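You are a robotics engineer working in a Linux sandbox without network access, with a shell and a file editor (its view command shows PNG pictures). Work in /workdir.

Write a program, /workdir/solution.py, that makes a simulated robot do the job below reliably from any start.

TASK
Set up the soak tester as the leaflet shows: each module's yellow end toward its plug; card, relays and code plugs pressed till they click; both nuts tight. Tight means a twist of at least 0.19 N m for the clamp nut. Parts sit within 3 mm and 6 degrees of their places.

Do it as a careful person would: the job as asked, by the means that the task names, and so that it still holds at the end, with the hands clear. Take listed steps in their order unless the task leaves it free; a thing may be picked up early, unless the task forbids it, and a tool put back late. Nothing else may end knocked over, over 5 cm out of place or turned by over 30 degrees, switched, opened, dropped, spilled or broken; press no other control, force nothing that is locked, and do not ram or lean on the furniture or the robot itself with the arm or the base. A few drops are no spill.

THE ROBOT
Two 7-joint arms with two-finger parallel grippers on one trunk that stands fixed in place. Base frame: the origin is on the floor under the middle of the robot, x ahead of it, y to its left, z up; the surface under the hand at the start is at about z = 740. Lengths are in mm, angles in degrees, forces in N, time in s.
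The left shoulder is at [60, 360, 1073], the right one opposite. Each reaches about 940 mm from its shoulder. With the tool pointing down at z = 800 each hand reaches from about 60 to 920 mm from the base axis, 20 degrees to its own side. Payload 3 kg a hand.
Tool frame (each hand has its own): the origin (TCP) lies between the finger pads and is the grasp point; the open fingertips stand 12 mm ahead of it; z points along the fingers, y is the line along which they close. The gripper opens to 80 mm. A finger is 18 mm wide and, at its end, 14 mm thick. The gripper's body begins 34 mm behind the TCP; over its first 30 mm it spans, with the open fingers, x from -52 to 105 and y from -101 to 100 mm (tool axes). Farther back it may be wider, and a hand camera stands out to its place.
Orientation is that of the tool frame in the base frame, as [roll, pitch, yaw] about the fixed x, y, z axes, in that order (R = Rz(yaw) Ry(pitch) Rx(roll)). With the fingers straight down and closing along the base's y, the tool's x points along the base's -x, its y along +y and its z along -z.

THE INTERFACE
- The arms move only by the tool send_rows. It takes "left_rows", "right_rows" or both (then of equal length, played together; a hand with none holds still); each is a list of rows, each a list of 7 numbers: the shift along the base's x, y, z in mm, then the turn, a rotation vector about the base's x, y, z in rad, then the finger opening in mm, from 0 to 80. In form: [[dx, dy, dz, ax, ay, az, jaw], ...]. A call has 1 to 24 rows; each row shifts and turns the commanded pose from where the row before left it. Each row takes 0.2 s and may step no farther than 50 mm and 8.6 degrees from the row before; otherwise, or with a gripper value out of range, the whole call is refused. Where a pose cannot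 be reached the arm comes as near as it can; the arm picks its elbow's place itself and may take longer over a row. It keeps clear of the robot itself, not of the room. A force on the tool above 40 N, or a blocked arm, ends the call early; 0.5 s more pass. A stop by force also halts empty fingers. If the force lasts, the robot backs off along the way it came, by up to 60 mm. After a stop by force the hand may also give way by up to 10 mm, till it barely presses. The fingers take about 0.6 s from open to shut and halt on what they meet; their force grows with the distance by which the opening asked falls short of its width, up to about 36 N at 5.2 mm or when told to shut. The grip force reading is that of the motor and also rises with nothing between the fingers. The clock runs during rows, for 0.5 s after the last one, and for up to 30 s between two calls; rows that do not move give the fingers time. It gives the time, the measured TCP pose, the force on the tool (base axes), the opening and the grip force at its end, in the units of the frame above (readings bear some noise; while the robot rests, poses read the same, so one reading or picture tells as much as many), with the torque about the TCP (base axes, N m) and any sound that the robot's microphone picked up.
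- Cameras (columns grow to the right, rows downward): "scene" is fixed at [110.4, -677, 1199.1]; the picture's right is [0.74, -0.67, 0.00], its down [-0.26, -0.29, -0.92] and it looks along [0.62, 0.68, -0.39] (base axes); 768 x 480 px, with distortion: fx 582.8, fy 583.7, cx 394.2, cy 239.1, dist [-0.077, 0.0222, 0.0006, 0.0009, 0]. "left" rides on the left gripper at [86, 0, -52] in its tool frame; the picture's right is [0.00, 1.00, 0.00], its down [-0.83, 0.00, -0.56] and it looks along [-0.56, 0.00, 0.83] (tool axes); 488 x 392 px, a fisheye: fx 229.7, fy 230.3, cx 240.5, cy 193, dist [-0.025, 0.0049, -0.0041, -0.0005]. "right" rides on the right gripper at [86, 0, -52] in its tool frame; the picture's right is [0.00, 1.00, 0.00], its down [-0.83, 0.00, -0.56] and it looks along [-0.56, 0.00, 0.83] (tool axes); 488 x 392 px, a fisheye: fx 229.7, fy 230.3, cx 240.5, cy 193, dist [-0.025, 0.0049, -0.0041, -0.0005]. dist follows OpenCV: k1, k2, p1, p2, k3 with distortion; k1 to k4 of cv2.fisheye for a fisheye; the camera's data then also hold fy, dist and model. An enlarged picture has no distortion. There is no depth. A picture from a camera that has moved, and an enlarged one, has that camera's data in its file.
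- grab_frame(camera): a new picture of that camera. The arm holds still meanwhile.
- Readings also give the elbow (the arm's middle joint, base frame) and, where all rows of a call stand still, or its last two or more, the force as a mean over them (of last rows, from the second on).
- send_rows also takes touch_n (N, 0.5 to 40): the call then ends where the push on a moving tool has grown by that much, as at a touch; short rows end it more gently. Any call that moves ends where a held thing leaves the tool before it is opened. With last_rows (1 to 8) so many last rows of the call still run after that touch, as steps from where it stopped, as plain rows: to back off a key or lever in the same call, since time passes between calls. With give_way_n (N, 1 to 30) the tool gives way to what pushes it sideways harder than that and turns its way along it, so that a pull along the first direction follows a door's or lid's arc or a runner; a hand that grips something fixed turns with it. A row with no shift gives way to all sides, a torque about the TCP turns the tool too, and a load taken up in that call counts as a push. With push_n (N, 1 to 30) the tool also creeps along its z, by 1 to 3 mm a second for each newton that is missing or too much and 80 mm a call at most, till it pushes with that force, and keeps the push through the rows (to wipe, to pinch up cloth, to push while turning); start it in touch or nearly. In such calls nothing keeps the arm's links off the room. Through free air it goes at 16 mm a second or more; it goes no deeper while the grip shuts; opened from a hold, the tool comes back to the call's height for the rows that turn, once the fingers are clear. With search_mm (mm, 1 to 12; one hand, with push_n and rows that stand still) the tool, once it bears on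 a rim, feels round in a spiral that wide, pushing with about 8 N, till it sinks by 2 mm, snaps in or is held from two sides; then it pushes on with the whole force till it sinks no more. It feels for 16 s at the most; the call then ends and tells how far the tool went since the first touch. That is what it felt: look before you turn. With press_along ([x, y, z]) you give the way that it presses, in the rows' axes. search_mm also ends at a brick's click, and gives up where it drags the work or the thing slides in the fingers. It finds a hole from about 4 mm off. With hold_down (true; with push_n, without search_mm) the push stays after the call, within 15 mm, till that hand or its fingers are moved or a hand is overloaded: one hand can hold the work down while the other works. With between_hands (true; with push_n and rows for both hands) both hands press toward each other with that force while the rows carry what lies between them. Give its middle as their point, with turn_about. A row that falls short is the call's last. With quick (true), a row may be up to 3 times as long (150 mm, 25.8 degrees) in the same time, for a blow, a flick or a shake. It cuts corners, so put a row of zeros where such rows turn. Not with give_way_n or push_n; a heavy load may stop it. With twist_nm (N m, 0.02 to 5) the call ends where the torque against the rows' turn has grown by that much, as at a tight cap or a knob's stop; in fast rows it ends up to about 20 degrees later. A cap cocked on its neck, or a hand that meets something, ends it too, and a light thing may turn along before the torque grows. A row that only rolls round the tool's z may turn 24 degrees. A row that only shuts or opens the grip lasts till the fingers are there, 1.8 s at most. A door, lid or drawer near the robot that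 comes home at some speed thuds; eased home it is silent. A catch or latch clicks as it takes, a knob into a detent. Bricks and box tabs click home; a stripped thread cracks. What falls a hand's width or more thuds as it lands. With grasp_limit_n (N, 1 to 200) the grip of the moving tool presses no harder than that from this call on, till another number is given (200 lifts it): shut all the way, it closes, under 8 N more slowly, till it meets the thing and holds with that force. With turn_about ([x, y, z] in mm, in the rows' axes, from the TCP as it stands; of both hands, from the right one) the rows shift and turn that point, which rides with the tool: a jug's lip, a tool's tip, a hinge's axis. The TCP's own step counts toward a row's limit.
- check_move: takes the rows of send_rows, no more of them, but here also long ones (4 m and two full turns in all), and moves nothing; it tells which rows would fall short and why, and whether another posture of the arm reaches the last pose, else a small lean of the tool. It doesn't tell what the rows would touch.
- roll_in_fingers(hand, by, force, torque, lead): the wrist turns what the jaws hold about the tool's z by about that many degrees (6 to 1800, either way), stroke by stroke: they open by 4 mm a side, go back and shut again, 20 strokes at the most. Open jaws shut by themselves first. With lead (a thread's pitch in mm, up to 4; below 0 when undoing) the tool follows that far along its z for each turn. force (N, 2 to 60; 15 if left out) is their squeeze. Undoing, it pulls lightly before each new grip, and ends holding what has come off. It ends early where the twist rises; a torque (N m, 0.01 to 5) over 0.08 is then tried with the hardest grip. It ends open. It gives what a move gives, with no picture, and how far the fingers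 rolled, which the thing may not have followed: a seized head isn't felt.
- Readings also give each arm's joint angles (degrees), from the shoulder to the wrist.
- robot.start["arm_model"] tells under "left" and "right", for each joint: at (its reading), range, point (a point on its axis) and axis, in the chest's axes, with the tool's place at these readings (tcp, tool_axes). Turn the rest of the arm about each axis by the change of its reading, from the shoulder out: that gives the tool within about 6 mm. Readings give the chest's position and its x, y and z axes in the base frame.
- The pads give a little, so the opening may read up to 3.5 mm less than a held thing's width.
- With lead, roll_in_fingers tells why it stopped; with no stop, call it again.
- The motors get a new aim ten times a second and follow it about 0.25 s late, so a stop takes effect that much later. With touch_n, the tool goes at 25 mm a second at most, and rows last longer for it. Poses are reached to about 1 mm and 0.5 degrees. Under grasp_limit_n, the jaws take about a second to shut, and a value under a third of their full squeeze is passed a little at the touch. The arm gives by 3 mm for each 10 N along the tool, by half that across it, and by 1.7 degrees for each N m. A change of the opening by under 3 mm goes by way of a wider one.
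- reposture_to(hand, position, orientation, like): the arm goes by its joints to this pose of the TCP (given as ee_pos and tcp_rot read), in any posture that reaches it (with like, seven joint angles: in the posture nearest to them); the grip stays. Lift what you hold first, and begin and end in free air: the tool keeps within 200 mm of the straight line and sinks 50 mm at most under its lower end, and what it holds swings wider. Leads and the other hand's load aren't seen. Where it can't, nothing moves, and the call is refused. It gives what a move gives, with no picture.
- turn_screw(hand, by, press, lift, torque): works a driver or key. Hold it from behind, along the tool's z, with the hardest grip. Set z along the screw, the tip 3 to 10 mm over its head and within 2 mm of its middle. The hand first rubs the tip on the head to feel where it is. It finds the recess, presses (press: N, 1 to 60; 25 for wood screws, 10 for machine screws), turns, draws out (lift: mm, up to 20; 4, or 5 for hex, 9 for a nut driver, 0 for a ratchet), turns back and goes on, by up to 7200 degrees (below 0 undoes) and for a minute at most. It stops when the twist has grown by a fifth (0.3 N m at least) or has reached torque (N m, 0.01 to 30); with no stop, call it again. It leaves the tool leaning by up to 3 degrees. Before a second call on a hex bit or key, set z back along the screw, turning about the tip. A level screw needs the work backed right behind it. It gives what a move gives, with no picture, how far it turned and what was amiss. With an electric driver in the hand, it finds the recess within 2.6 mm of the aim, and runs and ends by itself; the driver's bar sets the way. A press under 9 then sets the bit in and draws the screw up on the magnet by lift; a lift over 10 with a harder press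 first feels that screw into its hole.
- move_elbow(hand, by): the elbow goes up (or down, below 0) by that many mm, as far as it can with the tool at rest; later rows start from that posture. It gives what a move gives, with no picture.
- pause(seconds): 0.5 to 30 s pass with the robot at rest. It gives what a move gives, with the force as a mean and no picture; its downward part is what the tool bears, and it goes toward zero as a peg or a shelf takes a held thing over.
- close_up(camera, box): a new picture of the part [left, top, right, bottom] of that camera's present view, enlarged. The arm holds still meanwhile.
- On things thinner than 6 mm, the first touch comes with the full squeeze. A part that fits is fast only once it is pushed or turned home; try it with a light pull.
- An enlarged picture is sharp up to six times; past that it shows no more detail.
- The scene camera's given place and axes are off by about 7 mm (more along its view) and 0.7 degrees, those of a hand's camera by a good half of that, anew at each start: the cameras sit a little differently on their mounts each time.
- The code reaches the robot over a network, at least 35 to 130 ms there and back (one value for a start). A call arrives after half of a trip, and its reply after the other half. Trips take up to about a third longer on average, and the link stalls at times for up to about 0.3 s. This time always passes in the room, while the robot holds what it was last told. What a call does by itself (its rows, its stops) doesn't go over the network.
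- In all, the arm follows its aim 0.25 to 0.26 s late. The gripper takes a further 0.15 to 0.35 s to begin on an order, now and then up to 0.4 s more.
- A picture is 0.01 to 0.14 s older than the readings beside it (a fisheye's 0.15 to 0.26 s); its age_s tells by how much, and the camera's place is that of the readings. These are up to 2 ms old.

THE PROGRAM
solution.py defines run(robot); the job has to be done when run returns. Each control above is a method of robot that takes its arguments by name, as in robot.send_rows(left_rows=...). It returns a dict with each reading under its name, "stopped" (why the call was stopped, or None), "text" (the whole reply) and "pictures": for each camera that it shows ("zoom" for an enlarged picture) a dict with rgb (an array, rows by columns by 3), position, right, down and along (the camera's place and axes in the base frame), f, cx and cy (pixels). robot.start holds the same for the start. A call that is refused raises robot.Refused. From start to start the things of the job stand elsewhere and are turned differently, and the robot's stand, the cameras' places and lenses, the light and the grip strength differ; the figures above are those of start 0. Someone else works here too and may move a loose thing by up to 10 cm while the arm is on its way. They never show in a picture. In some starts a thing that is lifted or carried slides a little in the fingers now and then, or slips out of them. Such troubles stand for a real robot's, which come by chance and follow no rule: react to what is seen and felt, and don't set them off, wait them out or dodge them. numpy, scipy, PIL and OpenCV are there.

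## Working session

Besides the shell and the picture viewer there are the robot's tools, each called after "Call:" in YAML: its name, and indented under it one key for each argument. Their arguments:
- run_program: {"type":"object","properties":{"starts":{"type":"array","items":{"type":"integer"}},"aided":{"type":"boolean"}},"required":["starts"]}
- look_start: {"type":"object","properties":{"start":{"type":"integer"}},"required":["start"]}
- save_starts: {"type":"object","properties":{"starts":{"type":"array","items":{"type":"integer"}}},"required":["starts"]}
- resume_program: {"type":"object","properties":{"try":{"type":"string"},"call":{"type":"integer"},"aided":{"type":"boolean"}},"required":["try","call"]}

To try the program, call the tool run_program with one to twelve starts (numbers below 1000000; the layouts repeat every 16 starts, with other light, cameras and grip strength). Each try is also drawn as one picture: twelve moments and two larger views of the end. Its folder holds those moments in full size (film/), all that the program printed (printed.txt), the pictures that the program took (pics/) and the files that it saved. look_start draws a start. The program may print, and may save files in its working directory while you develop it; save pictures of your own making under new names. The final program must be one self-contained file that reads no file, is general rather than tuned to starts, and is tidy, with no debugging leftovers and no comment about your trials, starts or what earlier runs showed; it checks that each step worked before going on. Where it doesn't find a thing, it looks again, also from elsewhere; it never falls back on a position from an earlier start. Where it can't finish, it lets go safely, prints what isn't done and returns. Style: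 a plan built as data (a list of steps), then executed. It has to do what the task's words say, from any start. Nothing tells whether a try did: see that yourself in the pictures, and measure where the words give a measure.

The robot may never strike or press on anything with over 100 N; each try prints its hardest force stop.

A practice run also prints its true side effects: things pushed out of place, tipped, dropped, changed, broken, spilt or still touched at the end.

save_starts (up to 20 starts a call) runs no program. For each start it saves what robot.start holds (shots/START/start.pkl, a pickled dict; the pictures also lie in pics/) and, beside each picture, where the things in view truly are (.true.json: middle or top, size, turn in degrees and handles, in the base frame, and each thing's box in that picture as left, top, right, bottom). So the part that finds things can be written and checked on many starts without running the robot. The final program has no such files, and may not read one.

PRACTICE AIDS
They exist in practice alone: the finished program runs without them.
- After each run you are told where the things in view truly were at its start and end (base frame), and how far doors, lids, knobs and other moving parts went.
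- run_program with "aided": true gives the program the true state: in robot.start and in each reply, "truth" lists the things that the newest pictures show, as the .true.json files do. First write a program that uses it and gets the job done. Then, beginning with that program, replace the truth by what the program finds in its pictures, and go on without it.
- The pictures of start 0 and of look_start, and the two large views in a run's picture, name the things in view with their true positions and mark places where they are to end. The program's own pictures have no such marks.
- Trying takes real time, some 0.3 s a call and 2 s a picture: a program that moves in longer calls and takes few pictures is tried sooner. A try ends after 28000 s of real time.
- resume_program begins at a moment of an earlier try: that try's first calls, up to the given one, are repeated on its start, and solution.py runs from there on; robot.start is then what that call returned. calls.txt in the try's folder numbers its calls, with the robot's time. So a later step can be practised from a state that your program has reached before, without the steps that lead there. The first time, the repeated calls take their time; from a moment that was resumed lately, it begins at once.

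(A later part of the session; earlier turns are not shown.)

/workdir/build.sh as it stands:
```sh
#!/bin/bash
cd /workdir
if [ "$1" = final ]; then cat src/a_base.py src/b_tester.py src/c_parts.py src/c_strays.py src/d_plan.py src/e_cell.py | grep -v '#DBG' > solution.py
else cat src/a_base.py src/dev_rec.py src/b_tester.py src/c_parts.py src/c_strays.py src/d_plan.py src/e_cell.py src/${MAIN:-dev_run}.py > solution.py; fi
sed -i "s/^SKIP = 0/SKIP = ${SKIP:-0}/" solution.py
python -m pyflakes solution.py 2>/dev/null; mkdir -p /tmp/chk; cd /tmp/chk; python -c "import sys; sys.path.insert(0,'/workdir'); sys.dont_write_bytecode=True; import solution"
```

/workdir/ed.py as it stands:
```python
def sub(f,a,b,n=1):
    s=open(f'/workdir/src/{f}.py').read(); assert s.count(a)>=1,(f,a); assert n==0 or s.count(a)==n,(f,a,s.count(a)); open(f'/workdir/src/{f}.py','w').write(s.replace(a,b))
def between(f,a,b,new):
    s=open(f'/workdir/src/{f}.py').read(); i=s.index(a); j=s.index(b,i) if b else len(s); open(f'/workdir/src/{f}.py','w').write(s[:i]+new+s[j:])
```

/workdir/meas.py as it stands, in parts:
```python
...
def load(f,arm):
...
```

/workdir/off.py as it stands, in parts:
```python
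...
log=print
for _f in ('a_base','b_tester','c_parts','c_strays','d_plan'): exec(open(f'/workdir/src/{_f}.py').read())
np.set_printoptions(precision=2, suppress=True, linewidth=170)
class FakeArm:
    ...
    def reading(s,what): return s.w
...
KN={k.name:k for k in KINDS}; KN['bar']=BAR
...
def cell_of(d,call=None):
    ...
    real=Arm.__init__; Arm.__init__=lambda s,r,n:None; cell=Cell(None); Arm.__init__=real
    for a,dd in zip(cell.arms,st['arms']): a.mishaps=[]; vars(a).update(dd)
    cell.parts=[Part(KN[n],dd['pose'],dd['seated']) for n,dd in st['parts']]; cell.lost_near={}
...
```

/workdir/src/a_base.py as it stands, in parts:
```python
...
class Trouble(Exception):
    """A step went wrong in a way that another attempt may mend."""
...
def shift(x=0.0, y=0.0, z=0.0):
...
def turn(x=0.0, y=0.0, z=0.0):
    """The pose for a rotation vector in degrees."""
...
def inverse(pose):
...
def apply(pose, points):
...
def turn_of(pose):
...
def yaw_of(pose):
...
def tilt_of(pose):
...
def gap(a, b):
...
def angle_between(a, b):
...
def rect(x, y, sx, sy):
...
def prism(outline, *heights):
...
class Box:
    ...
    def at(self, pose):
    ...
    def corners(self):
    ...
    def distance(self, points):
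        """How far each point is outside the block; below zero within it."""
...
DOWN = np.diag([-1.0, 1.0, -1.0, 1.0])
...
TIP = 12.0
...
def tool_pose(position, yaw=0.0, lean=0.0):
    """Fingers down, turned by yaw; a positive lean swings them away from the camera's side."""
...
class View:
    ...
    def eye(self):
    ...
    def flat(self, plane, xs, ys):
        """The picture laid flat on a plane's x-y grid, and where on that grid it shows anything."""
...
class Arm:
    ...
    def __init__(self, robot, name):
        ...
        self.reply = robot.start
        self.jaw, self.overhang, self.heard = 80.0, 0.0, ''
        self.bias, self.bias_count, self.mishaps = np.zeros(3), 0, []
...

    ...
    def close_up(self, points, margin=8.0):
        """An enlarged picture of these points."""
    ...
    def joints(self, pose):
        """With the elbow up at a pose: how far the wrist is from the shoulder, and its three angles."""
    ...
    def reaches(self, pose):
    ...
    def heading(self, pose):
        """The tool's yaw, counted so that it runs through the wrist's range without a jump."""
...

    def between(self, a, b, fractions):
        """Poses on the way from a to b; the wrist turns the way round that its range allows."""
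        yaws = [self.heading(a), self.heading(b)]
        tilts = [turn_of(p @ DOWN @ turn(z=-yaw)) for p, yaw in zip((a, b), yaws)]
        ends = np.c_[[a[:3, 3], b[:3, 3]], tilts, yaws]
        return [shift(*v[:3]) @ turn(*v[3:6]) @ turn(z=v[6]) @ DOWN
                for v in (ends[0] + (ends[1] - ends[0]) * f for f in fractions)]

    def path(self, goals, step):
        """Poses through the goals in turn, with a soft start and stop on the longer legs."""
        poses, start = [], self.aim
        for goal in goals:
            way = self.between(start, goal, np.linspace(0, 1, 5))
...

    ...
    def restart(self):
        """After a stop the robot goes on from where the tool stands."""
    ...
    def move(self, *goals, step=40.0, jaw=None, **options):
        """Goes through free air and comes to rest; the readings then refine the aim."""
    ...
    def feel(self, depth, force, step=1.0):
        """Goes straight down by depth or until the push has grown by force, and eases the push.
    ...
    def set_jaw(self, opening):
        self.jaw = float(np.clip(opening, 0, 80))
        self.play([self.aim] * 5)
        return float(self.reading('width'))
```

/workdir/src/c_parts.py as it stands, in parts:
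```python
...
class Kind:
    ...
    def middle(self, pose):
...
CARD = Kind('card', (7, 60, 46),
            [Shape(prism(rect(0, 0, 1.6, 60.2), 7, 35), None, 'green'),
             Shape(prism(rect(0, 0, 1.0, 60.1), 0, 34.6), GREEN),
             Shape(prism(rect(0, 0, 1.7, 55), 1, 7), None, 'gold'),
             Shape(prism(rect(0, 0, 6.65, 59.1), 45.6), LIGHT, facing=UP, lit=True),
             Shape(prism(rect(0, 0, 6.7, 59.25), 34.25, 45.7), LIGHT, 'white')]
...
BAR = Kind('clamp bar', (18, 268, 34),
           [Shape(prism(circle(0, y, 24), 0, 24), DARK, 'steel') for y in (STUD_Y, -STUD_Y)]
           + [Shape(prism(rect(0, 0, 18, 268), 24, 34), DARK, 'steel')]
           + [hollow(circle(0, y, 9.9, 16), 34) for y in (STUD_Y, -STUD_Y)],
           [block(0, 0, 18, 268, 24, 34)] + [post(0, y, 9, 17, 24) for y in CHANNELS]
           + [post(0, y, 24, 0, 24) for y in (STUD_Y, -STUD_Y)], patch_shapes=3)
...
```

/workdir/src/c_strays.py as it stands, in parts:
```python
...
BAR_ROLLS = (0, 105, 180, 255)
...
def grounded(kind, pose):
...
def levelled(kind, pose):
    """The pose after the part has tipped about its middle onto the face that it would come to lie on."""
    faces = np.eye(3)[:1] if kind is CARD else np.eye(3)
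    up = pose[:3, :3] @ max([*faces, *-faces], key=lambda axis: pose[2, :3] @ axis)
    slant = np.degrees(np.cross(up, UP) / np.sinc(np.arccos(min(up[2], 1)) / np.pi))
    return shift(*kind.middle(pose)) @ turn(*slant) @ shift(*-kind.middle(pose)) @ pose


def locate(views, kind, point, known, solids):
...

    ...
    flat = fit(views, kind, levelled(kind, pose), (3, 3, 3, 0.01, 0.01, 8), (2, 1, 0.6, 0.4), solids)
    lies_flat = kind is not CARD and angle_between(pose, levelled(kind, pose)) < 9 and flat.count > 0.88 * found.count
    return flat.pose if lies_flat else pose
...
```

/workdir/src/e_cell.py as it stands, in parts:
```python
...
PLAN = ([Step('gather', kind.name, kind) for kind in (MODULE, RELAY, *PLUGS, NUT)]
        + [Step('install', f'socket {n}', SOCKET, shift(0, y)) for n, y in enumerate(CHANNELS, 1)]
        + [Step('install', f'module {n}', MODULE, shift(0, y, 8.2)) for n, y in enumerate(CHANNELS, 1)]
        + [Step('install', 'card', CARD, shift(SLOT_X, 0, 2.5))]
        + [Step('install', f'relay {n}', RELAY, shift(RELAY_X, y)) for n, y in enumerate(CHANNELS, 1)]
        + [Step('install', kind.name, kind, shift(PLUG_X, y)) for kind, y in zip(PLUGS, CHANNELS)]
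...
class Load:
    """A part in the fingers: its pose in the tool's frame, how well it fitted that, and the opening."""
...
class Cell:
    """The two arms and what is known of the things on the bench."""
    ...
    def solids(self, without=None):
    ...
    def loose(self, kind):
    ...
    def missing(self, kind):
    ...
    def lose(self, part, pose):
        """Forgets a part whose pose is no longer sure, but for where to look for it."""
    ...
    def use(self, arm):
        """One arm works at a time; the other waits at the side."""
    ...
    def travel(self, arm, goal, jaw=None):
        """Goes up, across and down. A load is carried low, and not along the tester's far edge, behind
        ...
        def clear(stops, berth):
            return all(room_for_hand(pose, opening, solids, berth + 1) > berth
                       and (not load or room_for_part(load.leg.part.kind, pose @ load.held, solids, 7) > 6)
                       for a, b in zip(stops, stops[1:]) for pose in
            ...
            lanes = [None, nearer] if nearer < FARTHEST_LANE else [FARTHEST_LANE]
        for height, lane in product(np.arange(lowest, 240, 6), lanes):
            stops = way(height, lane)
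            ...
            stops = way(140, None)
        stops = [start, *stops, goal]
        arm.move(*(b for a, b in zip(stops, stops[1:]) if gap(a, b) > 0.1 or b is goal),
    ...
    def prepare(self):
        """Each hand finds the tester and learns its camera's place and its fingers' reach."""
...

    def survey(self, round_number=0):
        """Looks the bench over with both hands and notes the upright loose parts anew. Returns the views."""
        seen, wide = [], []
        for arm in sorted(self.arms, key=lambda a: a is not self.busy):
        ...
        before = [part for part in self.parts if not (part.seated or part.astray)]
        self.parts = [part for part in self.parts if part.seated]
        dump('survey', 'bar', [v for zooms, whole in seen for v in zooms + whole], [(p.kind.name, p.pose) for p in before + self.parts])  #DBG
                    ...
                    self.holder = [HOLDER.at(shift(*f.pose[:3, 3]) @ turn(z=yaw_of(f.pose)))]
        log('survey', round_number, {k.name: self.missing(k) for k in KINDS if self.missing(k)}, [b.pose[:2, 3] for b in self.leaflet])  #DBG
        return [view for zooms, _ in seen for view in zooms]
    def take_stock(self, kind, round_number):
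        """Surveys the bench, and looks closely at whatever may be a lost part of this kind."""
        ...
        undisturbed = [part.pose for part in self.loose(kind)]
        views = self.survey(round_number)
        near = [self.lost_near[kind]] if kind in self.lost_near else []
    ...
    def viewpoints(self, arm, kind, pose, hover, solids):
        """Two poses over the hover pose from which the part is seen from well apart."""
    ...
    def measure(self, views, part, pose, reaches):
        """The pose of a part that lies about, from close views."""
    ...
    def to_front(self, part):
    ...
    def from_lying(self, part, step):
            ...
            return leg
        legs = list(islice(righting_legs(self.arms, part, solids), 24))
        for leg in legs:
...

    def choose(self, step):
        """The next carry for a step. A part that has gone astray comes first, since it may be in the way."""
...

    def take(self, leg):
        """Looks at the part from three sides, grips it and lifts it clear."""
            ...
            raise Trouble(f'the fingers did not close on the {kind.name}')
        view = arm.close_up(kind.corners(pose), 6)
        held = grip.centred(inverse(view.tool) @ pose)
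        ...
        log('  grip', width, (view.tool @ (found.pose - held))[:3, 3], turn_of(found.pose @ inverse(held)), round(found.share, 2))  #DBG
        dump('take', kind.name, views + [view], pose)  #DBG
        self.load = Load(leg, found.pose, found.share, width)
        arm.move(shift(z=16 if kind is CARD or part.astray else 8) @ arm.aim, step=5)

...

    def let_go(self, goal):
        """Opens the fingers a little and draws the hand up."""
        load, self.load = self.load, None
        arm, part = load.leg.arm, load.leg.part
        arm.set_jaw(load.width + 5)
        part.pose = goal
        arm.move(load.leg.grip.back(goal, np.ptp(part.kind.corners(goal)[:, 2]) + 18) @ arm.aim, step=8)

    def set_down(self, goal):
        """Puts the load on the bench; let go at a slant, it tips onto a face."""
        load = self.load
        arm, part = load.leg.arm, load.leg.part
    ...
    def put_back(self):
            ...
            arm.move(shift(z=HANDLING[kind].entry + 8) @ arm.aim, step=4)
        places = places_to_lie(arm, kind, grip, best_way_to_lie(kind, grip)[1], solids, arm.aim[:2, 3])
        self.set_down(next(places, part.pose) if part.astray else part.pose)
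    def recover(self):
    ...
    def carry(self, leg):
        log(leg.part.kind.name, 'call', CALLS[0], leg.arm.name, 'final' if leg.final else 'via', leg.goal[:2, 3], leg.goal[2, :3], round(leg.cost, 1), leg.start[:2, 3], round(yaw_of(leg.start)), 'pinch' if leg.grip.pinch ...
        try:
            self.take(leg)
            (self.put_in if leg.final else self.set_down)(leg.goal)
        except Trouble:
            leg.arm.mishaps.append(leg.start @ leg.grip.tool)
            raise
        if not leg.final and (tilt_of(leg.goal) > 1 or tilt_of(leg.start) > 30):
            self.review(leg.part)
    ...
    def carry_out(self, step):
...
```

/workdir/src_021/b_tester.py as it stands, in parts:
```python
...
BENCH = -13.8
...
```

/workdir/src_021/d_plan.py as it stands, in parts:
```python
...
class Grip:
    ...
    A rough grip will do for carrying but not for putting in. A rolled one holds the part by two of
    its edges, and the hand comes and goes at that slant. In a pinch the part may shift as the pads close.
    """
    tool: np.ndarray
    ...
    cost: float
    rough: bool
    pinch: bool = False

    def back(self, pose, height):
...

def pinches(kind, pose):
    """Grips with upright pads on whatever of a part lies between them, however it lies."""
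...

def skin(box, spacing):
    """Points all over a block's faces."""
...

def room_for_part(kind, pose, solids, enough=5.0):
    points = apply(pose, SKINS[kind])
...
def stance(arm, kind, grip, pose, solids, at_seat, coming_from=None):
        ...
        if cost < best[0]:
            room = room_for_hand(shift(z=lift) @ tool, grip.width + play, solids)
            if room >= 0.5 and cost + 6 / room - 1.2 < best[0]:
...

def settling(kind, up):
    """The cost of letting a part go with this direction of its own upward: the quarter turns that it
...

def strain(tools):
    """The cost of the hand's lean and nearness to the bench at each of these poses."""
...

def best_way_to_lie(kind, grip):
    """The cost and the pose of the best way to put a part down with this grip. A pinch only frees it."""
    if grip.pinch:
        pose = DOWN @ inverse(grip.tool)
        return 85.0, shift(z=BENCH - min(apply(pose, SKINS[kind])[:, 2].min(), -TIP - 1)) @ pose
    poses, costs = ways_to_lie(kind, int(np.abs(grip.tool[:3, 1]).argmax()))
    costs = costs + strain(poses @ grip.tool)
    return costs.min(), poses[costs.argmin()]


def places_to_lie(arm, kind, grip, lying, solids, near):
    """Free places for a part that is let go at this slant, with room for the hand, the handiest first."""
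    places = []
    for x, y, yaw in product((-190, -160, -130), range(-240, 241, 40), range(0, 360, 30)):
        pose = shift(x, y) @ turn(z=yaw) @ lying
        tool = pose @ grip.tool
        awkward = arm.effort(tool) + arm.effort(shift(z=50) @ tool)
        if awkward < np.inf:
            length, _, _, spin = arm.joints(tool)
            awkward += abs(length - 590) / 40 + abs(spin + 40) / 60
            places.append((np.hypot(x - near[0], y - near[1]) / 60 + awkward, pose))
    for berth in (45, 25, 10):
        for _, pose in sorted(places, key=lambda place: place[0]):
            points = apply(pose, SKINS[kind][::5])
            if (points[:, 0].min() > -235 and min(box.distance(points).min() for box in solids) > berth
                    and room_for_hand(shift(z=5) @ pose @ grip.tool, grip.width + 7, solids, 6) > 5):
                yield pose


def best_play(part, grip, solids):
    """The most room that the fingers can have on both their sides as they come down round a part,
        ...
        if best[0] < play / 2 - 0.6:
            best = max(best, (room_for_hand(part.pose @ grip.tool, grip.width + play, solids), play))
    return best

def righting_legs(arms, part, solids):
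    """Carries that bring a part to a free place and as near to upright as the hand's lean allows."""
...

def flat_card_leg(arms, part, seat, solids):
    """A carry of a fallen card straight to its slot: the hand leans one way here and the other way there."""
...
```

```bash
cd /workdir && cat > /tmp/e1.py <<'EOF'
import sys; sys.path.insert(0,'/workdir')
from ed import *
sub('c_strays','''    faces = np.eye(3)[:1] if kind is CARD else np.eye(3)
    up = pose[:3, :3] @ max([*faces, *-faces], key=lambda axis: pose[2, :3] @ axis)
''','''    faces = [turn(y=roll)[2, :3] for roll in {CARD: (90, 270), BAR: BAR_ROLLS}.get(kind, ())] or [*np.eye(3), *-np.eye(3)]
    up = pose[:3, :3] @ max(faces, key=lambda axis: pose[2, :3] @ axis)
''')
sub('c_strays',"levelled(kind, pose)) < 9 and","levelled(kind, pose)) < 15 and")
EOF
python /tmp/e1.py; cat > t8.py <<'EOF'
from off import *
import off
B=pickle.load(open('/tmp/bars.pkl','rb'))
n,call,vs,(pt,kn),sv=B[28]
cell=cell_of('021_start55'); cell.parts=[Part(KN[a],p,True) for a,p in kn]
step=[s for s in off.PLAN if s.kind is BAR][0]
off.pinches=lambda *a:[]
for roll in (105,180):
    pose=grounded(BAR,shift(-160,0)@turn(y=roll)@inverse(BAR.box.pose))
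    t=time.time(); G=grips_all_round(BAR,pose); print(roll,len(G),time.time()-t)
    res=[]
    for g in G:
        s=strain((pose@g.tool)[None])[0]
        if s<np.inf:
            c,lying=best_way_to_lie(BAR,g)
            if c<np.inf: res.append((g.cost+s+c,g,lying))
    res.sort(key=lambda r:r[0]); print(len(res),time.time()-t); k=0
    for c,g,lying in res:
        room,play=best_play(Part(BAR,pose),g,[])
        if room>0.5:
            print(round(c,1),'w',g.width,'cost',round(g.cost,1),'at',g.tool[:3,3],'lean',round(tilt_of(pose@g.tool@DOWN)),'->',round(tilt_of(lying@g.tool@DOWN)),'cam',(pose@g.tool)[2,0].round(2),'up',round(tilt_of(lying)),'room',round(room,1),play); k+=1
            if k>13: break
for yaw in range(0,360,30):
    part=Part(BAR,grounded(BAR,shift(-160,0 if yaw%180==0 else 260)@turn(z=yaw)@turn(y=105)@inverse(BAR.box.pose)))
    t=time.time(); leg=next(righting_legs(cell.arms,part,cell.solids()),None)
    print(yaw,leg and (round(leg.cost,1),leg.grip.width,leg.arm.name,round(tilt_of(leg.goal)),leg.goal[:2,3],round(yaw_of(leg.goal))),round(time.time()-t,1))
EOF
python t8.py
```

```text
105 39160 1.4538445472717285
16825 3.586296796798706
47.1 w 10.0 cost 4.8 at [-12.   0.  29.] lean 15 -> 0 cam 0.0 up 90 room 4.0 8
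47.1 w 10.0 cost 4.8 at [-12.   0.  29.] lean 15 -> 0 cam 0.0 up 90 room 4.0 8
47.4 w 10.0 cost 5.0 at [-12.    1.5  29. ] lean 15 -> 0 cam 0.0 up 90 room 4.0 8
47.4 w 10.0 cost 5.0 at [-12.   -1.5  29. ] lean 15 -> 0 cam 0.0 up 90 room 4.0 8
47.4 w 10.0 cost 5.0 at [-12.   -1.5  29. ] lean 15 -> 0 cam 0.0 up 90 room 4.0 8
47.4 w 10.0 cost 5.0 at [-12.    1.5  29. ] lean 15 -> 0 cam 0.0 up 90 room 4.0 8
47.6 w 10.0 cost 4.8 at [-11.95  -1.05  29.  ] lean 16 -> 5 cam 0.08 up 90 room 3.5 8
47.6 w 10.0 cost 4.8 at [-11.95  -1.05  29.  ] lean 16 -> 5 cam -0.08 up 90 room 3.5 8
47.6 w 10.0 cost 4.8 at [-11.95   1.05  29.  ] lean 16 -> 5 cam -0.08 up 90 room 3.5 8
47.6 w 10.0 cost 4.8 at [-11.95   1.05  29.  ] lean 16 -> 5 cam 0.08 up 90 room 3.5 8
47.6 w 10.0 cost 4.9 at [-12.09   0.45  29.  ] lean 16 -> 5 cam 0.08 up 90 room 3.6 8
47.6 w 10.0 cost 4.9 at [-12.09  -0.45  29.  ] lean 16 -> 5 cam -0.08 up 90 room 3.6 8
47.6 w 10.0 cost 4.9 at [-12.09   0.45  29.  ] lean 16 -> 5 cam -0.08 up 90 room 3.6 8
47.6 w 10.0 cost 4.9 at [-12.09  -0.45  29.  ] lean 16 -> 5 cam 0.08 up 90 room 3.6 8
180 36834 1.0321948528289795
24872 3.5543322563171387
55.7 w 24.0 cost 9.8 at [ -4.91 122.     8.56] lean 55 -> 25 cam 0.82 up 100 room 1.2 8
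55.7 w 24.0 cost 9.8 at [  -4.91 -122.      8.56] lean 55 -> 25 cam 0.82 up 100 room 1.2 8
55.7 w 24.0 cost 9.8 at [  4.91 122.     8.56] lean 55 -> 25 cam 0.82 up 100 room 1.2 8
55.7 w 24.0 cost 9.8 at [   4.91 -122.      8.56] lean 55 -> 25 cam 0.82 up 100 room 1.2 8
56.1 w 24.0 cost 10.0 at [ -2.83 122.     8.19] lean 55 -> 25 cam 0.82 up 100 room 1.6 8
56.1 w 24.0 cost 10.0 at [  2.83 122.     8.19] lean 55 -> 25 cam 0.82 up 100 room 1.6 8
56.1 w 24.0 cost 10.0 at [  -2.83 -122.      8.19] lean 55 -> 25 cam 0.82 up 100 room 1.6 8
56.1 w 24.0 cost 10.0 at [   2.83 -122.      8.19] lean 55 -> 25 cam 0.82 up 100 room 1.6 8
56.3 w 24.0 cost 10.4 at [ -4.05 122.     7.33] lean 55 -> 25 cam 0.82 up 100 room 2.4 8
56.3 w 24.0 cost 10.4 at [  4.05 122.     7.33] lean 55 -> 25 cam 0.82 up 100 room 2.4 8
56.3 w 24.0 cost 10.4 at [  -4.05 -122.      7.33] lean 55 -> 25 cam 0.82 up 100 room 2.4 8
56.3 w 24.0 cost 10.4 at [   4.05 -122.      7.33] lean 55 -> 25 cam 0.82 up 100 room 2.4 8
56.3 w 24.0 cost 10.4 at [ -7.   122.     8.93] lean 55 -> 25 cam 0.82 up 100 room 0.8 8
56.3 w 24.0 cost 10.4 at [  7.   122.     8.93] lean 55 -> 25 cam 0.82 up 100 room 0.8 8
0 (np.float64(55.2), np.float64(24.0), 'left', 90, array([-147.,  -40.]), 0) 58.3
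30 (np.float64(49.6), np.float64(10.0), 'left', 90, array([-147.,  240.]), 0) 7.4
60 (np.float64(49.6), np.float64(10.0), 'left', 90, array([-147.,  200.]), 0) 7.1
90 (np.float64(50.3), np.float64(10.0), 'left', 90, array([-147.,  240.]), 0) 7.1
120 (np.float64(50.7), np.float64(10.0), 'left', 90, array([-147.,  240.]), 0) 7.6
150 (np.float64(50.3), np.float64(10.0), 'right', 90, array([-173.,  160.]), 180) 7.1
180 (np.float64(50.4), np.float64(10.0), 'left', 90, array([-143.,   40.]), 180) 8.8
210 (np.float64(49.6), np.float64(10.0), 'right', 90, array([-173.,  160.]), 180) 7.5
240 (np.float64(49.6), np.float64(10.0), 'right', 90, array([-173.,  160.]), 180) 8.4
270 (np.float64(49.6), np.float64(10.0), 'left', 90, array([-147.,  240.]), 0) 8.6
300 (np.float64(49.6), np.float64(10.0), 'left', 90, array([-147.,  240.]), 0) 8.1
330 (np.float64(49.6), np.float64(10.0), 'left', 90, array([-147.,  240.]), 0) 8.2
```

```bash
cd /workdir && cat > t8.py <<'EOF'
from off import *
import off
pose=grounded(BAR,shift(-160,0)@turn(y=106.7)@inverse(BAR.box.pose))
G=[g for g in grips_all_round(BAR,pose) if g.width==24 and g.tool[1,3]>100 and abs(g.tool[1,1])>0.9]
poses,_=ways_to_lie(BAR,1)
poses=np.array([grounded(BAR,turn(y=a)) for a in np.arange(-60,60,1.0)])
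res=[]
for g in G:
    if strain((pose@g.tool)[None])[0]<np.inf:
        ok=strain(poses@g.tool)<np.inf
        if ok.any():
            s=min(tilt_of(p) for p in poses[ok]); res.append((round(s),round(g.cost,1),g))
res.sort(key=lambda r:r[:2]); k=0
for s,c,g in res:
    room,play=best_play(Part(BAR,pose),g,[])
    if room>0.5:
        print(s,c,g.tool[:3,3],'lean',round(tilt_of(pose@g.tool@DOWN)),'cam',(pose@g.tool)[2,0].round(2),'room',round(room,1),play); k+=1
        if k>15: break
EOF
python t8.py; grep -n "clamp bar call\|locate clamp\|  grip\|  hand\|  down\|^!!" runs/021_start55/log.txt | sed -n '/clamp bar call/,$p' | cut -c1-230 | head -24
```

```text
19 24.4 [-13.05 122.    15.12] lean 57 cam 0.84 room 0.6 8
20 21.8 [-13.04 122.    15.49] lean 32 cam -0.53 room 0.6 8
20 22.4 [-12.86 122.    13.  ] lean 57 cam 0.84 room 1.2 8
21 11.8 [-10.14 122.    14.72] lean 32 cam -0.53 room 0.6 8
21 15.5 [-11.98 122.    13.66] lean 32 cam -0.53 room 1.8 8
21 15.8 [-10.57 122.    11.08] lean 57 cam 0.84 room 0.5 8
21 23.1 [-12.68 122.    10.89] lean 57 cam 0.84 room 1.4 8
21 24.7 [-13.43 122.    14.05] lean 32 cam -0.53 room 2.0 8
22 12.0 [-10.53 122.    13.27] lean 32 cam -0.53 room 1.9 8
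22 16.8 [-12.37 122.    12.21] lean 32 cam -0.53 room 3.3 8
22 16.9 [-10.38 122.     8.96] lean 57 cam 0.84 room 1.5 8
22 18.8 [-11.53 122.     9.93] lean 57 cam 0.84 room 1.7 8
23 11.5 [ -9.47 122.    11.43] lean 32 cam -0.53 room 1.5 8
23 12.7 [-10.92 122.    11.82] lean 32 cam -0.53 room 2.7 8
23 14.3 [-11.31 122.    10.37] lean 32 cam -0.53 room 3.5 8
23 16.2 [ -9.23 122.     8.  ] lean 57 cam 0.84 room 1.6 8
266:clamp bar call 973 left via [-130.  -80.] [0. 0. 1.] 6.8 [105.12 246.69] -177 grip 20.6 [ 0.  0. 29.] [16. 16. 89.]
270:  grip 19.6 [-0.37  0.27  0.2 ] [-0.02  0.71 -0.11] 0.93
271:!! clamp bar: test drop
276:  locate clamp bar 628/0.65/91 435/0.64/98  locate clamp bar 506/0.78/105 217/0.31/86 -> (array([135.21, 246.39,  -0.95]), array([-0.96,  0.  , -0.26]), -179) call 1016
277:clamp bar call 1016 left via [-147.  240.] [-1.  0.  0.] 58.2 [151.61 246.56] -179 grip 24.0 [  -9.12 -122.     12.09] [ 116.   -0. -138.]
281:  grip 23.1 [ 0.57 -0.08  0.71] [ 0.01 -0.76 -0.19] 0.65
282:!! clamp bar: the left arm was stopped: stopped in row 16 (left hand): the force on the tool passed its limit at 56 N (the r
284:!! clamp bar: the left arm was stopped: stopped in row 4 (left hand): the force on the tool passed its limit at 41 N (the re
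289:  locate clamp bar 349/0.56/168 199/0.27/77  locate clamp bar 465/0.75/176 181/0.26/9 -> (array([ 50.83, 222.85,  11.17]), array([ 0.  ,  0.06, -1.  ]), -16) call 1059
290:clamp bar call 1059 left via [-145.97   40.  ] [-0.94  0.   -0.34] 61.6 [ 51.13 223.88] -16 grip 24.0 [  -0.64 -122.      5.85] [177.   0. -31.]
294:  grip 24.0 [ 0.78 -0.39  0.42] [-0.11  2.53 -0.11] 0.89
296:  hand [-2.54 -0.03 -2.12] [ 0.43 -9.27 -0.33] 0.26 24.0
297:  down 11.38 [ 75.  66. -42.  90. -33.   8. -85.]
299:  locate clamp bar 556/1.00/180 47/0.16/29  locate clamp bar 556/1.00/180 -> (array([-132.53,   39.84,    2.3 ]), array([-0.,  0., -1.]), -2) call 1089
300:clamp bar call 1089 left via [-146.74 -200.  ] [-0.98  0.   -0.17] 60.1 [-132.53   39.84] -2 grip 24.0 [ -3.19 122.     6.1 ] [  -0. -125.   -0.]
304:  grip 23.8 [-0.5  -0.04 -0.13] [-0.24  1.88  0.08] 0.83
305:  hand [ 1.23 -0.07 -1.72] [-0.5  -1.15 -0.06] 1.0 23.8
306:  down -0.19 [ 38.  57.   3.  83. -45.  26.  78.]
307:  locate clamp bar 527/0.89/106 513/0.88/106  locate clamp bar 514/0.88/106 231/0.29/80 -> (array([-130.42, -200.4 ,   -1.02]), array([-0.96, -0.  , -0.28]), 0) call 1119
308:clamp bar call 1119 right via [-147. -200.] [-1. -0.  0.] 50.7 [-146.76 -200.31] 0 grip 10.0 [-13.5   0.   29. ] [-69. -69.  69.]
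312:  grip 9.5 [ 0.29  0.09 -0.58] [-0.02 -0.46  0.1 ] 0.67
313:  hand [-0.15  0.01 -0.44] [-0.04  0.26 -0.05] 0.88 9.5
314:  down 0.67 [  1.  39.   9. 111. -12.  31. -72.]
315:  locate clamp bar 523/0.88/105 519/0.88/105  locate clamp bar 523/0.88/105 -> (array([-127.59, -199.46,   -1.54]), array([ 0.97,  0.  , -0.26]), 180) call 1145
```

```bash
cd /workdir && cat > /tmp/e1.py <<'EOF'
import sys; sys.path.insert(0,'/workdir')
from ed import *
# level carrying
between('a_base',"    def between(self","    def path(self",'''    def between(self, a, b, fractions):
        """Poses on the way from a to b; the wrist turns the way round that its range allows.

        The hand's lean swivels along with it if a load has to stay level.
        """
        yaws, share = [self.heading(a), self.heading(b)], float(self.keeps_level)
        tilts = [turn_of(turn(z=-share * yaw) @ p @ DOWN @ turn(z=(share - 1) * yaw)) for p, yaw in zip((a, b), yaws)]
        ends = np.c_[[a[:3, 3], b[:3, 3]], tilts, yaws]
        return [shift(*v[:3]) @ turn(z=share * v[6]) @ turn(*v[3:6]) @ turn(z=(1 - share) * v[6]) @ DOWN
                for v in (ends[0] + (ends[1] - ends[0]) * f for f in fractions)]

''')
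sub('a_base',"self.jaw, self.overhang, self.heard = 80.0, 0.0, ''","self.jaw, self.overhang, self.heard, self.keeps_level = 80.0, 0.0, '', False")
sub('a_base',"        self.jaw = float(np.clip(opening, 0, 80))\n        self.play","        self.jaw, self.keeps_level = float(np.clip(opening, 0, 80)), False\n        self.play")
sub('e_cell',"        self.load = Load(leg, found.pose, found.share, width)\n","        self.load, arm.keeps_level = Load(leg, found.pose, found.share, width), kind is BAR\n")
# grips
sub('d_plan','''    its edges, and the hand comes and goes at that slant. In a pinch the part may shift as the pads close.
''','''    its edges, and the hand comes and goes at that slant. With no width, the shut fingertips press on it.
''')
sub('d_plan',"    rough: bool\n    pinch: bool = False\n","    rough: bool\n")
between('d_plan',"def pinches(kind","def skin(box","")
sub('d_plan',"def room_for_part(kind",'''def room_to_grip(grip, pose, opening, solids):
    """The least room that the hand has on its way down to a part at this pose."""
    room = np.inf
    for height in (0, 8, 18, 30):
        if room >= 0.5:
            room = min(room, room_for_hand(grip.back(pose, height) @ pose @ grip.tool, opening, solids))
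    return room


def room_for_part(kind''')
sub('d_plan',"room = room_for_hand(shift(z=lift) @ tool, grip.width + play, solids)","room = room_to_grip(grip, shift(z=lift) @ turned, grip.width + play, solids)")
sub('d_plan',"best = max(best, (room_for_hand(part.pose @ grip.tool, grip.width + play, solids), play))","best = max(best, (room_to_grip(grip, part.pose, grip.width + play, solids), play))")
between('d_plan',"def settling(kind","def strain(tools",'''def turns_lacking(kind, pose):
    """How many quarter turns a part lacks to be upright once it has come to lie."""
    return round(tilt_of(levelled(kind, pose)) / 90)


def settling(kind, pose):
    """The cost of letting a part go at this slant: the turns that it then still lacks, and how far it
    tips before it lies. The card can only lie flat."""
    up, slant = pose[2, :3], angle_between(pose, levelled(kind, pose))
    if kind is CARD:
        return np.inf if abs(up[0]) < 0.5 else 15 * (1 - abs(up[0]))
    if kind is BAR:
        return np.inf if abs(up[1]) > 0.05 or slant > 22.5 else 70 * turns_lacking(kind, pose) + slant / 2
    _, aside, down = np.argsort(np.abs(up))
    slant /= np.degrees(np.arctan2(kind.size[aside], kind.size[down]))
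    return np.inf if slant > 0.55 else 40 * turns_lacking(kind, pose) + 30 * slant ** 2


@cache
def ways_to_lie(kind, axis):
    """Poses on the bench, turned about one of the part's axes, and what it costs to let it go in each."""
    poses = [turn(x=90 * (axis == 2)) @ turn(*np.eye(3)[axis] * angle) for angle in range(0, 360, 2 if kind is BAR else 5)]
    poses = [grounded(kind, shift(*-kind.middle(pose)) @ pose) for pose in poses if settling(kind, pose) < np.inf]
    return np.reshape(poses, (-1, 4, 4)), np.array([settling(kind, pose) for pose in poses])


''')
between('d_plan',"def best_way_to_lie(kind","def best_play",'''def best_way_to_lie(kind, grip):
    """The cost and the pose of the best way to put a part down with this grip."""
    poses, costs = ways_to_lie(kind, int(np.abs(grip.tool[:3, 1]).argmax()))
    costs = costs + strain(poses @ grip.tool)
    return (costs.min(), poses[costs.argmin()]) if len(costs) else (np.inf, np.eye(4))


def places_to_lie(arm, kind, grip, lying, solids, start):
    """Free places for a part that the hand brings from a start pose and lets go at this slant: the
    best one for each way that it may be turned, the handiest first."""
    places, turned = [], set()
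    for x, y, yaw in product((-190, -160, -130, -90, -50), range(-280, 281, 40), range(0, 360, 30)):
        pose = shift(x, y) @ turn(z=yaw) @ lying
        tool = pose @ grip.tool
        awkward = arm.effort(tool) + arm.effort(shift(z=50) @ tool)
        if awkward < np.inf:
            length, _, _, spin = arm.joints(tool)
            swing = abs(arm.heading(tool) - arm.heading(start)) * max(kind.size) / 1e4
            places.append((gap(tool, start) / 60 + swing + awkward + abs(length - 590) / 40 + abs(spin + 40) / 60, yaw, pose))
    for berth in (45, 25, 10):
        for _, yaw, pose in sorted(places, key=lambda place: place[0]):
            points = apply(pose, SKINS[kind][::5])
            if (yaw not in turned and points[:, 0].min() > -235
                    and min(box.distance(points).min() for box in solids) > berth
                    and room_for_hand(shift(z=5) @ pose @ grip.tool, grip.width + 7, solids, 6) > 5):
                turned.add(yaw)
                yield pose


''')
between('d_plan',"def righting_legs(arms","def flat_card_leg",'''def righting_grips(kind, pose):
    """The grips on a part that lies so, each with its cost and the best way to put it down, the cheapest first."""
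    grips = grips_all_round(kind, pose)
    strains = strain(pose @ np.reshape([grip.tool for grip in grips], (-1, 4, 4)))
    options = [(grip.cost + cost, grip, *best_way_to_lie(kind, grip)) for grip, cost in zip(grips, strains) if cost < np.inf]
    options = [(cost + letting_go, grip, lying) for cost, grip, letting_go, lying in options if letting_go < np.inf]
    return sorted(options, key=lambda option: option[0])


def righting_legs(arms, part, solids, options):
    """Carries that bring a part to a free place and as near to upright as the hand's lean allows."""
    legs = []
    for (cost, grip, lying), arm in product(options, arms):
        bound, tool = min([leg.cost for leg in legs], default=np.inf), part.pose @ grip.tool
        if cost > bound:
            break
        cost += arm.effort(tool)
        if cost < bound and arm.reaches(shift(z=30) @ tool) and room_for_hand(tool, grip.width + 4, solids, 0.6) > 0.5:
            room, play = best_play(part, grip, solids)
            if room >= 0.5:
                legs.append(Leg(cost + 10 / room, arm, part, grip, part.pose, lying, False, play))
    for leg in sorted(legs, key=lambda leg: leg.cost):
        for goal in places_to_lie(leg.arm, part.kind, leg.grip, leg.goal, solids, part.pose @ leg.grip.tool):
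            yield replace(leg, goal=goal)


def dragging_leg(arms, part, solids):
    """A way to draw a part under the shut fingertips to where it lies freer or nearer, or None."""
    kind, points = part.kind, apply(part.pose, SKINS[part.kind])
    walls = [box for box in solids if box.corners()[:, 2].max() > points[:, 2].min() + 1.5]
    ways = []
    for angle in range(0, 360, 30):
        steps = [apply(turn(z=angle), [length, 0, 0]) for length in range(0, 61, 5)]
        rooms = [min(box.distance(points + step).min() for box in walls) for step in steps]
        ways += [(step[0] / 4 + n - min(rooms[n], 30), step) for n, step in enumerate(steps)
                 if n > 3 and min(rooms[:n + 1]) > min(rooms[0], 2) - 0.7 and (points + step)[:, 0].min() > -235]
    for cost, step in sorted(ways, key=lambda way: way[0])[:20]:
        legs = []
        for yaw, lean, along in product(range(0, 360, 30), (0, 15, -15, 30, -30), (0, 0.25, -0.25)):
            x, y, _ = kind.middle(part.pose @ shift(0, along * kind.size[1]))
            tool = tool_pose((x, y, points[:, 2].min()), yaw, lean)
            tips = apply(tool, prism(rect(0, 0, 18, 29), TIP))
            spot = tips[tips[:, 2] < tips[:, 2].min() + 1].mean(0)
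            top = points[np.hypot(*(points - [x, y, 0])[:, :2].T) < 14, 2].max()
            tool = shift(*([x, y, top] - spot)) @ tool
            ends = [tool, shift(*step) @ tool]
            for arm in arms:
                effort = sum(arm.effort(shift(z=z) @ end) for end in ends for z in (0, 20)) + abs(lean) / 5 + 20 * abs(along)
                if effort < min([leg.cost for leg in legs], default=np.inf) and all(
                        room_for_hand(shift(*step * share) @ tool, 0, solids) > 1.5 for share in np.linspace(0, 1, 7)):
                    legs.append(Leg(effort, arm, part, Grip(inverse(part.pose) @ tool, 0, 0, True), part.pose,
                                    shift(*step) @ part.pose, False, 0))
        if legs:
            return legs[-1]
    return None


''')
between('e_cell',"        legs = list(islice(righting_legs","    def choose(self",'''        legs, options = list(islice(righting_legs(self.arms, part, solids, righting_grips(kind, part.pose)), 24)), {}
        for leg in legs:
            after = Part(kind, grounded(kind, levelled(kind, leg.goal)))
            if kind is CARD:
                onward = flat_card_leg(self.arms, after, step.seat, solids)
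            elif after.astray:
                face, lacking = tuple(after.pose[2, :3].round(2)), turns_lacking(kind, after.pose)
                if face not in options:
                    options[face] = [option for option in righting_grips(kind, after.pose)
                                     if option[0] < 200 and round(tilt_of(option[2]) / 90) < lacking]
                onward = next(righting_legs(self.arms, after, solids, options[face]), None)
            else:
                onward = True
            if onward:
                return leg
        return legs[0] if legs else dragging_leg(self.arms, part, solids)

''')
sub('e_cell',"option[0] < 200 and ","")
between('e_cell',"        for height, lane in product(np.arange(lowest","        stops = [start, *stops, goal]",'''        for berth, height, lane in product((6, 3, 0) if load else (20, 6, 0), np.arange(lowest, 260, 6), lanes):
            stops = way(height, lane)
            if clear(stops, berth):
                break
        else:
            raise Trouble(f'the {arm.name} arm has no clear way')
''')
sub('e_cell',"room_for_part(load.leg.part.kind, pose @ load.held, solids, 7) > 6)","room_for_part(load.leg.part.kind, pose @ load.held, solids, 7) > berth)")
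sub('e_cell',"np.arange(lowest, 260, 6), lanes)","np.arange(min(lowest, 230), 260, 6), lanes)")
between('e_cell',"    def take(self, leg):","        view = arm.close_up(kind.corners(pose), 6)",'''    def approach(self, leg):
        """Looks at the part from three sides, and ends over it with the fingers set. Returns its pose."""
        arm, part, grip, pose = leg.arm, leg.part, leg.grip, leg.start
        kind, solids = part.kind, self.solids(part)
        self.use(arm)
        height = kind.corners(pose)[:, 2].max() + TIP + 14 - (pose @ grip.tool)[2, 3]
        for rise in (grip.back(pose, height + more) for more in range(0, 41, 5)):
            if room_for_hand(rise @ pose @ grip.tool, grip.width + leg.play, solids) > 4:
                break
        first, second = self.viewpoints(arm, kind, pose, rise @ pose @ grip.tool, solids)
        self.travel(arm, first, jaw=80)
        views = [arm.close_up(kind.corners(pose), 14)]
        pose = self.measure(views, part, pose, (6, 3, 1.5, 0.7))
        self.travel(arm, second)
        views.append(arm.close_up(kind.corners(pose)))
        pose = self.measure(views, part, pose, (3, 1.5, 0.7))
        arm.set_jaw(grip.width + leg.play if grip.width else 50)
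        self.travel(arm, rise @ pose @ grip.tool)
        views.append(arm.close_up(kind.corners(pose)))
        part.pose = self.measure(views, part, pose, (1.5, 0.8, 0.5, 0.4))
        dump('take', kind.name, views, part.pose)  #DBG
        return part.pose

    def drag(self, leg):
        """Presses lightly on the part and draws it over the ground."""
        arm, part, way = leg.arm, leg.part, (leg.goal - leg.start)[:3, 3]
        spot = self.approach(leg) @ leg.grip.tool
        arm.set_jaw(0)
        arm.move(shift(z=5) @ spot, step=6, touch_n=6)
        arm.feel(12, 3)
        log('  drag from', (arm.pose - spot)[:3, 3], way, arm.reading('wrist_force'))  #DBG
        arm.play(arm.path([shift(*way) @ arm.aim], 3), push_n=4, touch_n=15)
        arm.restart()
        log('  drag to', (arm.pose - spot)[:3, 3], arm.reading('wrist_force'), arm.reply['stopped'])  #DBG
        part.pose = shift(*(arm.pose - spot)[:2, 3]) @ part.pose
        arm.move(shift(z=40) @ arm.aim, step=8)

    def take(self, leg):
        """Grips the part and lifts it clear."""
        arm, part, grip, kind = leg.arm, leg.part, leg.grip, leg.part.kind
        pose = self.approach(leg)
        arm.move(shift(z=arm.overhang) @ pose @ grip.tool, step=6, touch_n=8)
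        width = arm.set_jaw(0)
        if not grip.width - 5 < width < grip.width + 2:
            raise Trouble(f'the fingers did not close on the {kind.name}')
''')
sub('e_cell',"        dump('take', kind.name, views + [view], pose)  #DBG\n","")
between('e_cell',"    def let_go(self, goal):","    def set_down(self",'''    def let_go(self, goal):
        """Opens the fingers a little and draws the hand up; from under an overhang it first backs out."""
        load, self.load = self.load, None
        arm, part = load.leg.arm, load.leg.part
        arm.set_jaw(load.width + 5)
        part.pose = goal
        if room_to_grip(load.leg.grip, goal, load.width + 8, [box.at(goal) for box in part.kind.solids]) < 0.5:
            arm.move(arm.aim @ shift(z=-30), step=3)
        arm.move(load.leg.grip.back(goal, np.ptp(part.kind.corners(goal)[:, 2]) + 18) @ arm.aim, step=8)

''')
sub('e_cell',"best_way_to_lie(kind, grip)[1], solids, arm.aim[:2, 3])","best_way_to_lie(kind, grip)[1], solids, arm.aim)")
sub('e_cell',"'pinch' if leg.grip.pinch else 'grip'","'grip'")
sub('e_cell','''            self.take(leg)
            (self.put_in if leg.final else self.set_down)(leg.goal)
''','''            if leg.grip.width:
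                self.take(leg)
                (self.put_in if leg.final else self.set_down)(leg.goal)
            else:
                self.drag(leg)
''')
sub('e_cell',"if not leg.final and (tilt_of(leg.goal) > 1 or tilt_of(leg.start) > 30):","if not leg.final and (tilt_of(leg.goal) > 1 or tilt_of(leg.start) > 30 or not leg.grip.width):")
# survey keeps obstacles
sub('e_cell',"    def survey(self, round_number=0):\n        \"\"\"Looks the bench over with both hands and notes the upright loose parts anew. Returns the views.\"\"\"\n",
 "    def survey(self, round_number=0, sought=None):\n        \"\"\"Looks the bench over with both hands and notes the upright loose parts anew. Returns the views.\n\n        A part that does not show keeps its place as an obstacle, unless it is of the kind that is sought.\n        \"\"\"\n")
sub('e_cell',"self.parts = [part for part in self.parts if part.seated]","self.parts = [part for part in self.parts if part not in before]")
sub('e_cell',"""        log('survey', round_number""","""            for pose in last_seen if kind is not sought else ():
                if self.missing(kind) and all(gap(pose, part.pose) > 12 for part in self.loose(kind)):
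                    self.parts.append(Part(kind, pose))
        log('survey', round_number""")
sub('e_cell',"views = self.survey(round_number)","views = self.survey(round_number, kind)")
EOF
python /tmp/e1.py; sed -i "s/a.mishaps=\[\];/a.mishaps=[]; a.keeps_level=False;/" off.py; cat > t8.py <<'EOF'
from off import *
import off,sys
B=pickle.load(open('/tmp/bars.pkl','rb'))
n,call,vs,(pt,kn),sv=B[28]
cell=cell_of('021_start55'); fixed=[Part(KN[a],p,True) for a,p in kn]
step=[s for s in off.PLAN if s.kind is BAR][0]
cases=[(-160,0,0,106),(-160,0,180,106),(-78,-81,2,180),(135,246,0,106),(-30,300,168,106),(-130,180,180,106),(-30,300,60,180),(-85,0,0,106),(-85,0,180,106),(100,260,10,180)]
for x,y,yaw,roll in cases[int(sys.argv[1])::2]:
    part=Part(BAR,grounded(BAR,shift(x,y)@turn(z=yaw)@turn(y=roll)@inverse(BAR.box.pose))); cell.parts=fixed+[part]
    t=time.time(); txt=[]
    for k in range(6):
        try: leg=cell.choose(step)
        except Trouble: txt.append('NONE'); break
        a,b=leg.start@leg.grip.tool,leg.goal@leg.grip.tool
        txt.append(f"{leg.arm.name[0]}{'F' if leg.final else ''} w{leg.grip.width:.0f} c{leg.cost:.0f} {tilt_of(a@DOWN):.0f}>{tilt_of(b@DOWN):.0f} sw{leg.arm.heading(b)-leg.arm.heading(a):.0f} up{tilt_of(leg.goal):.0f} {BAR.middle(leg.goal)[:2].round()}")
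        if leg.final: break
        part.pose=grounded(BAR,levelled(BAR,leg.goal))
    print((x,y,yaw,roll),' | '.join(txt),f'{time.time()-t:.0f}s',flush=True)
EOF
(OMP_NUM_THREADS=1 timeout 550 python t8.py 0 > /tmp/o0 2>&1 & OMP_NUM_THREADS=1 timeout 550 python t8.py 1 > /tmp/o1 2>&1; wait); cat /tmp/o0 /tmp/o1
```

```text
(-160, 0, 0, 106) l w24 c86 6>4 sw-30 up104 [-130.  160.] | r w24 c34 30>53 sw0 up22 [-130.  200.] | rF w18 c4 4>4 sw30 up0 [8. 0.] 68s
(-78, -81, 2, 180) r w24 c90 30>44 sw-122 up106 [ -90. -200.] | r w24 c34 30>53 sw-60 up22 [-190. -160.] | rF w18 c6 4>4 sw0 up0 [8. 0.] 30s
(-30, 300, 168, 106) r w24 c34 31>53 sw-48 up22 [-90. 200.] | rF w18 c6 8>8 sw60 up0 [8. 0.] 7s
(-30, 300, 60, 180) l w24 c89 50>24 sw-120 up106 [-90. 280.] | r w24 c34 30>53 sw30 up22 [-130.  240.] | rF w18 c4 8>8 sw30 up0 [8. 0.] 23s
(-85, 0, 180, 106) l w24 c34 31>53 sw-150 up22 [-130. -160.] | rF w18 c19 4>4 sw150 up0 [8. 0.] 14s
(-160, 0, 180, 106) l w24 c34 31>53 sw-150 up22 [-130. -160.] | rF w18 c19 4>4 sw150 up0 [8. 0.] 13s
(135, 246, 0, 106) l w24 c87 24>24 sw-60 up106 [-90. 280.] | r w24 c34 30>53 sw30 up22 [-130.  240.] | rF w18 c4 8>8 sw30 up0 [8. 0.] 15s
(-130, 180, 180, 106) r w24 c41 56>28 sw-180 up22 [-130.  280.] | l w18 c3 0>0 sw-0 up0 [-130.  -40.] | rF w18 c4 4>4 sw0 up0 [8. 0.] 14s
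(-85, 0, 0, 106) l w24 c86 6>4 sw-30 up104 [-130.  160.] | r w24 c34 30>53 sw0 up22 [-130.  200.] | rF w18 c4 4>4 sw30 up0 [8. 0.] 86s
(100, 260, 10, 180) l w24 c92 20>54 sw50 up106 [-50. 280.] | r w24 c36 30>53 sw90 up22 [-130.  240.] | rF w18 c4 8>8 sw30 up0 [8. 0.] 16s
```

```bash
cd /workdir && python - <<'EOF'
import sys; sys.path.insert(0,'/workdir')
from ed import *
sub('d_plan',"70 * turns_lacking(kind, pose) + slant / 2","70 * turns_lacking(kind, pose) + (slant / 8) ** 2")
EOF
cat > src/dev_topple.py <<'EOF'


def run(robot):
    robot = Rec(robot)
    cell = Cell(robot)
    cell.prepare()
    cell.survey()
    rng = np.random.default_rng(int(abs(cell.arms[0].correction[0, 3]) * 1e6))
    for kind in (BAR, CARD):
        step = [s for s in PLAN if s.kind is kind][0]
        try:
            keep(cell)
            part = cell.loose(kind)[0]
            if kind is BAR:
                leg = cell.to_front(part); goal = leg.goal; roll = rng.choice((-1, 1)) * 32
            else:
                for _ in range(200):
                    goal = shift(rng.uniform(-135, -85), rng.uniform(-100, 60), BENCH) @ turn(z=rng.uniform(-40, 40))
                    if room_for_part(kind, shift(z=20) @ goal, cell.solids(part)[1:], 19) > 18 and (leg := best_leg(cell.arms, part, goal, cell.solids(part), False, np.inf)): break
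                goal = leg.goal; roll = 14 * np.sign(goal[0, 0])
            cell.take(leg); arm, load = leg.arm, cell.load
            pose = shift(z=8) @ grounded(kind, goal @ turn(y=roll))
            if kind is BAR:
                for roll in (roll, -roll):
                    for up in range(4, 30, 2):
                        pose = shift(z=up) @ grounded(kind, goal @ turn(y=roll))
                        if room_for_hand(pose @ inverse(load.held), 40, cell.solids(part)) > 2: break
                    if arm.reaches(pose @ inverse(load.held)): break
            cell.travel(arm, shift(z=20) @ pose @ inverse(load.held)); arm.move(pose @ inverse(load.held), step=5)
            arm.set_jaw(50 if kind is BAR else 30); arm.move(arm.aim @ shift(z=-60), step=10)
            cell.load = None; cell.lose(part, pose)
            cell.take_stock(kind, 0)
            if kind is CARD and cell.loose(kind):
                leg = dragging_leg(cell.arms, cell.loose(kind)[0], cell.solids(cell.loose(kind)[0]))
                log('FORCED DRAG', leg is not None)
                if leg: cell.carry(leg)
        except Trouble as trouble:
            print('SETUP', trouble)
            cell.recover()
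        try:
            keep(cell)
            cell.carry_out(step)
        except Trouble as trouble:
            print('NOT DONE', trouble)
            cell.stand_down()
    cell.stand_down()
EOF
MAIN=dev_topple ./build.sh
```

```text
(no output)
```

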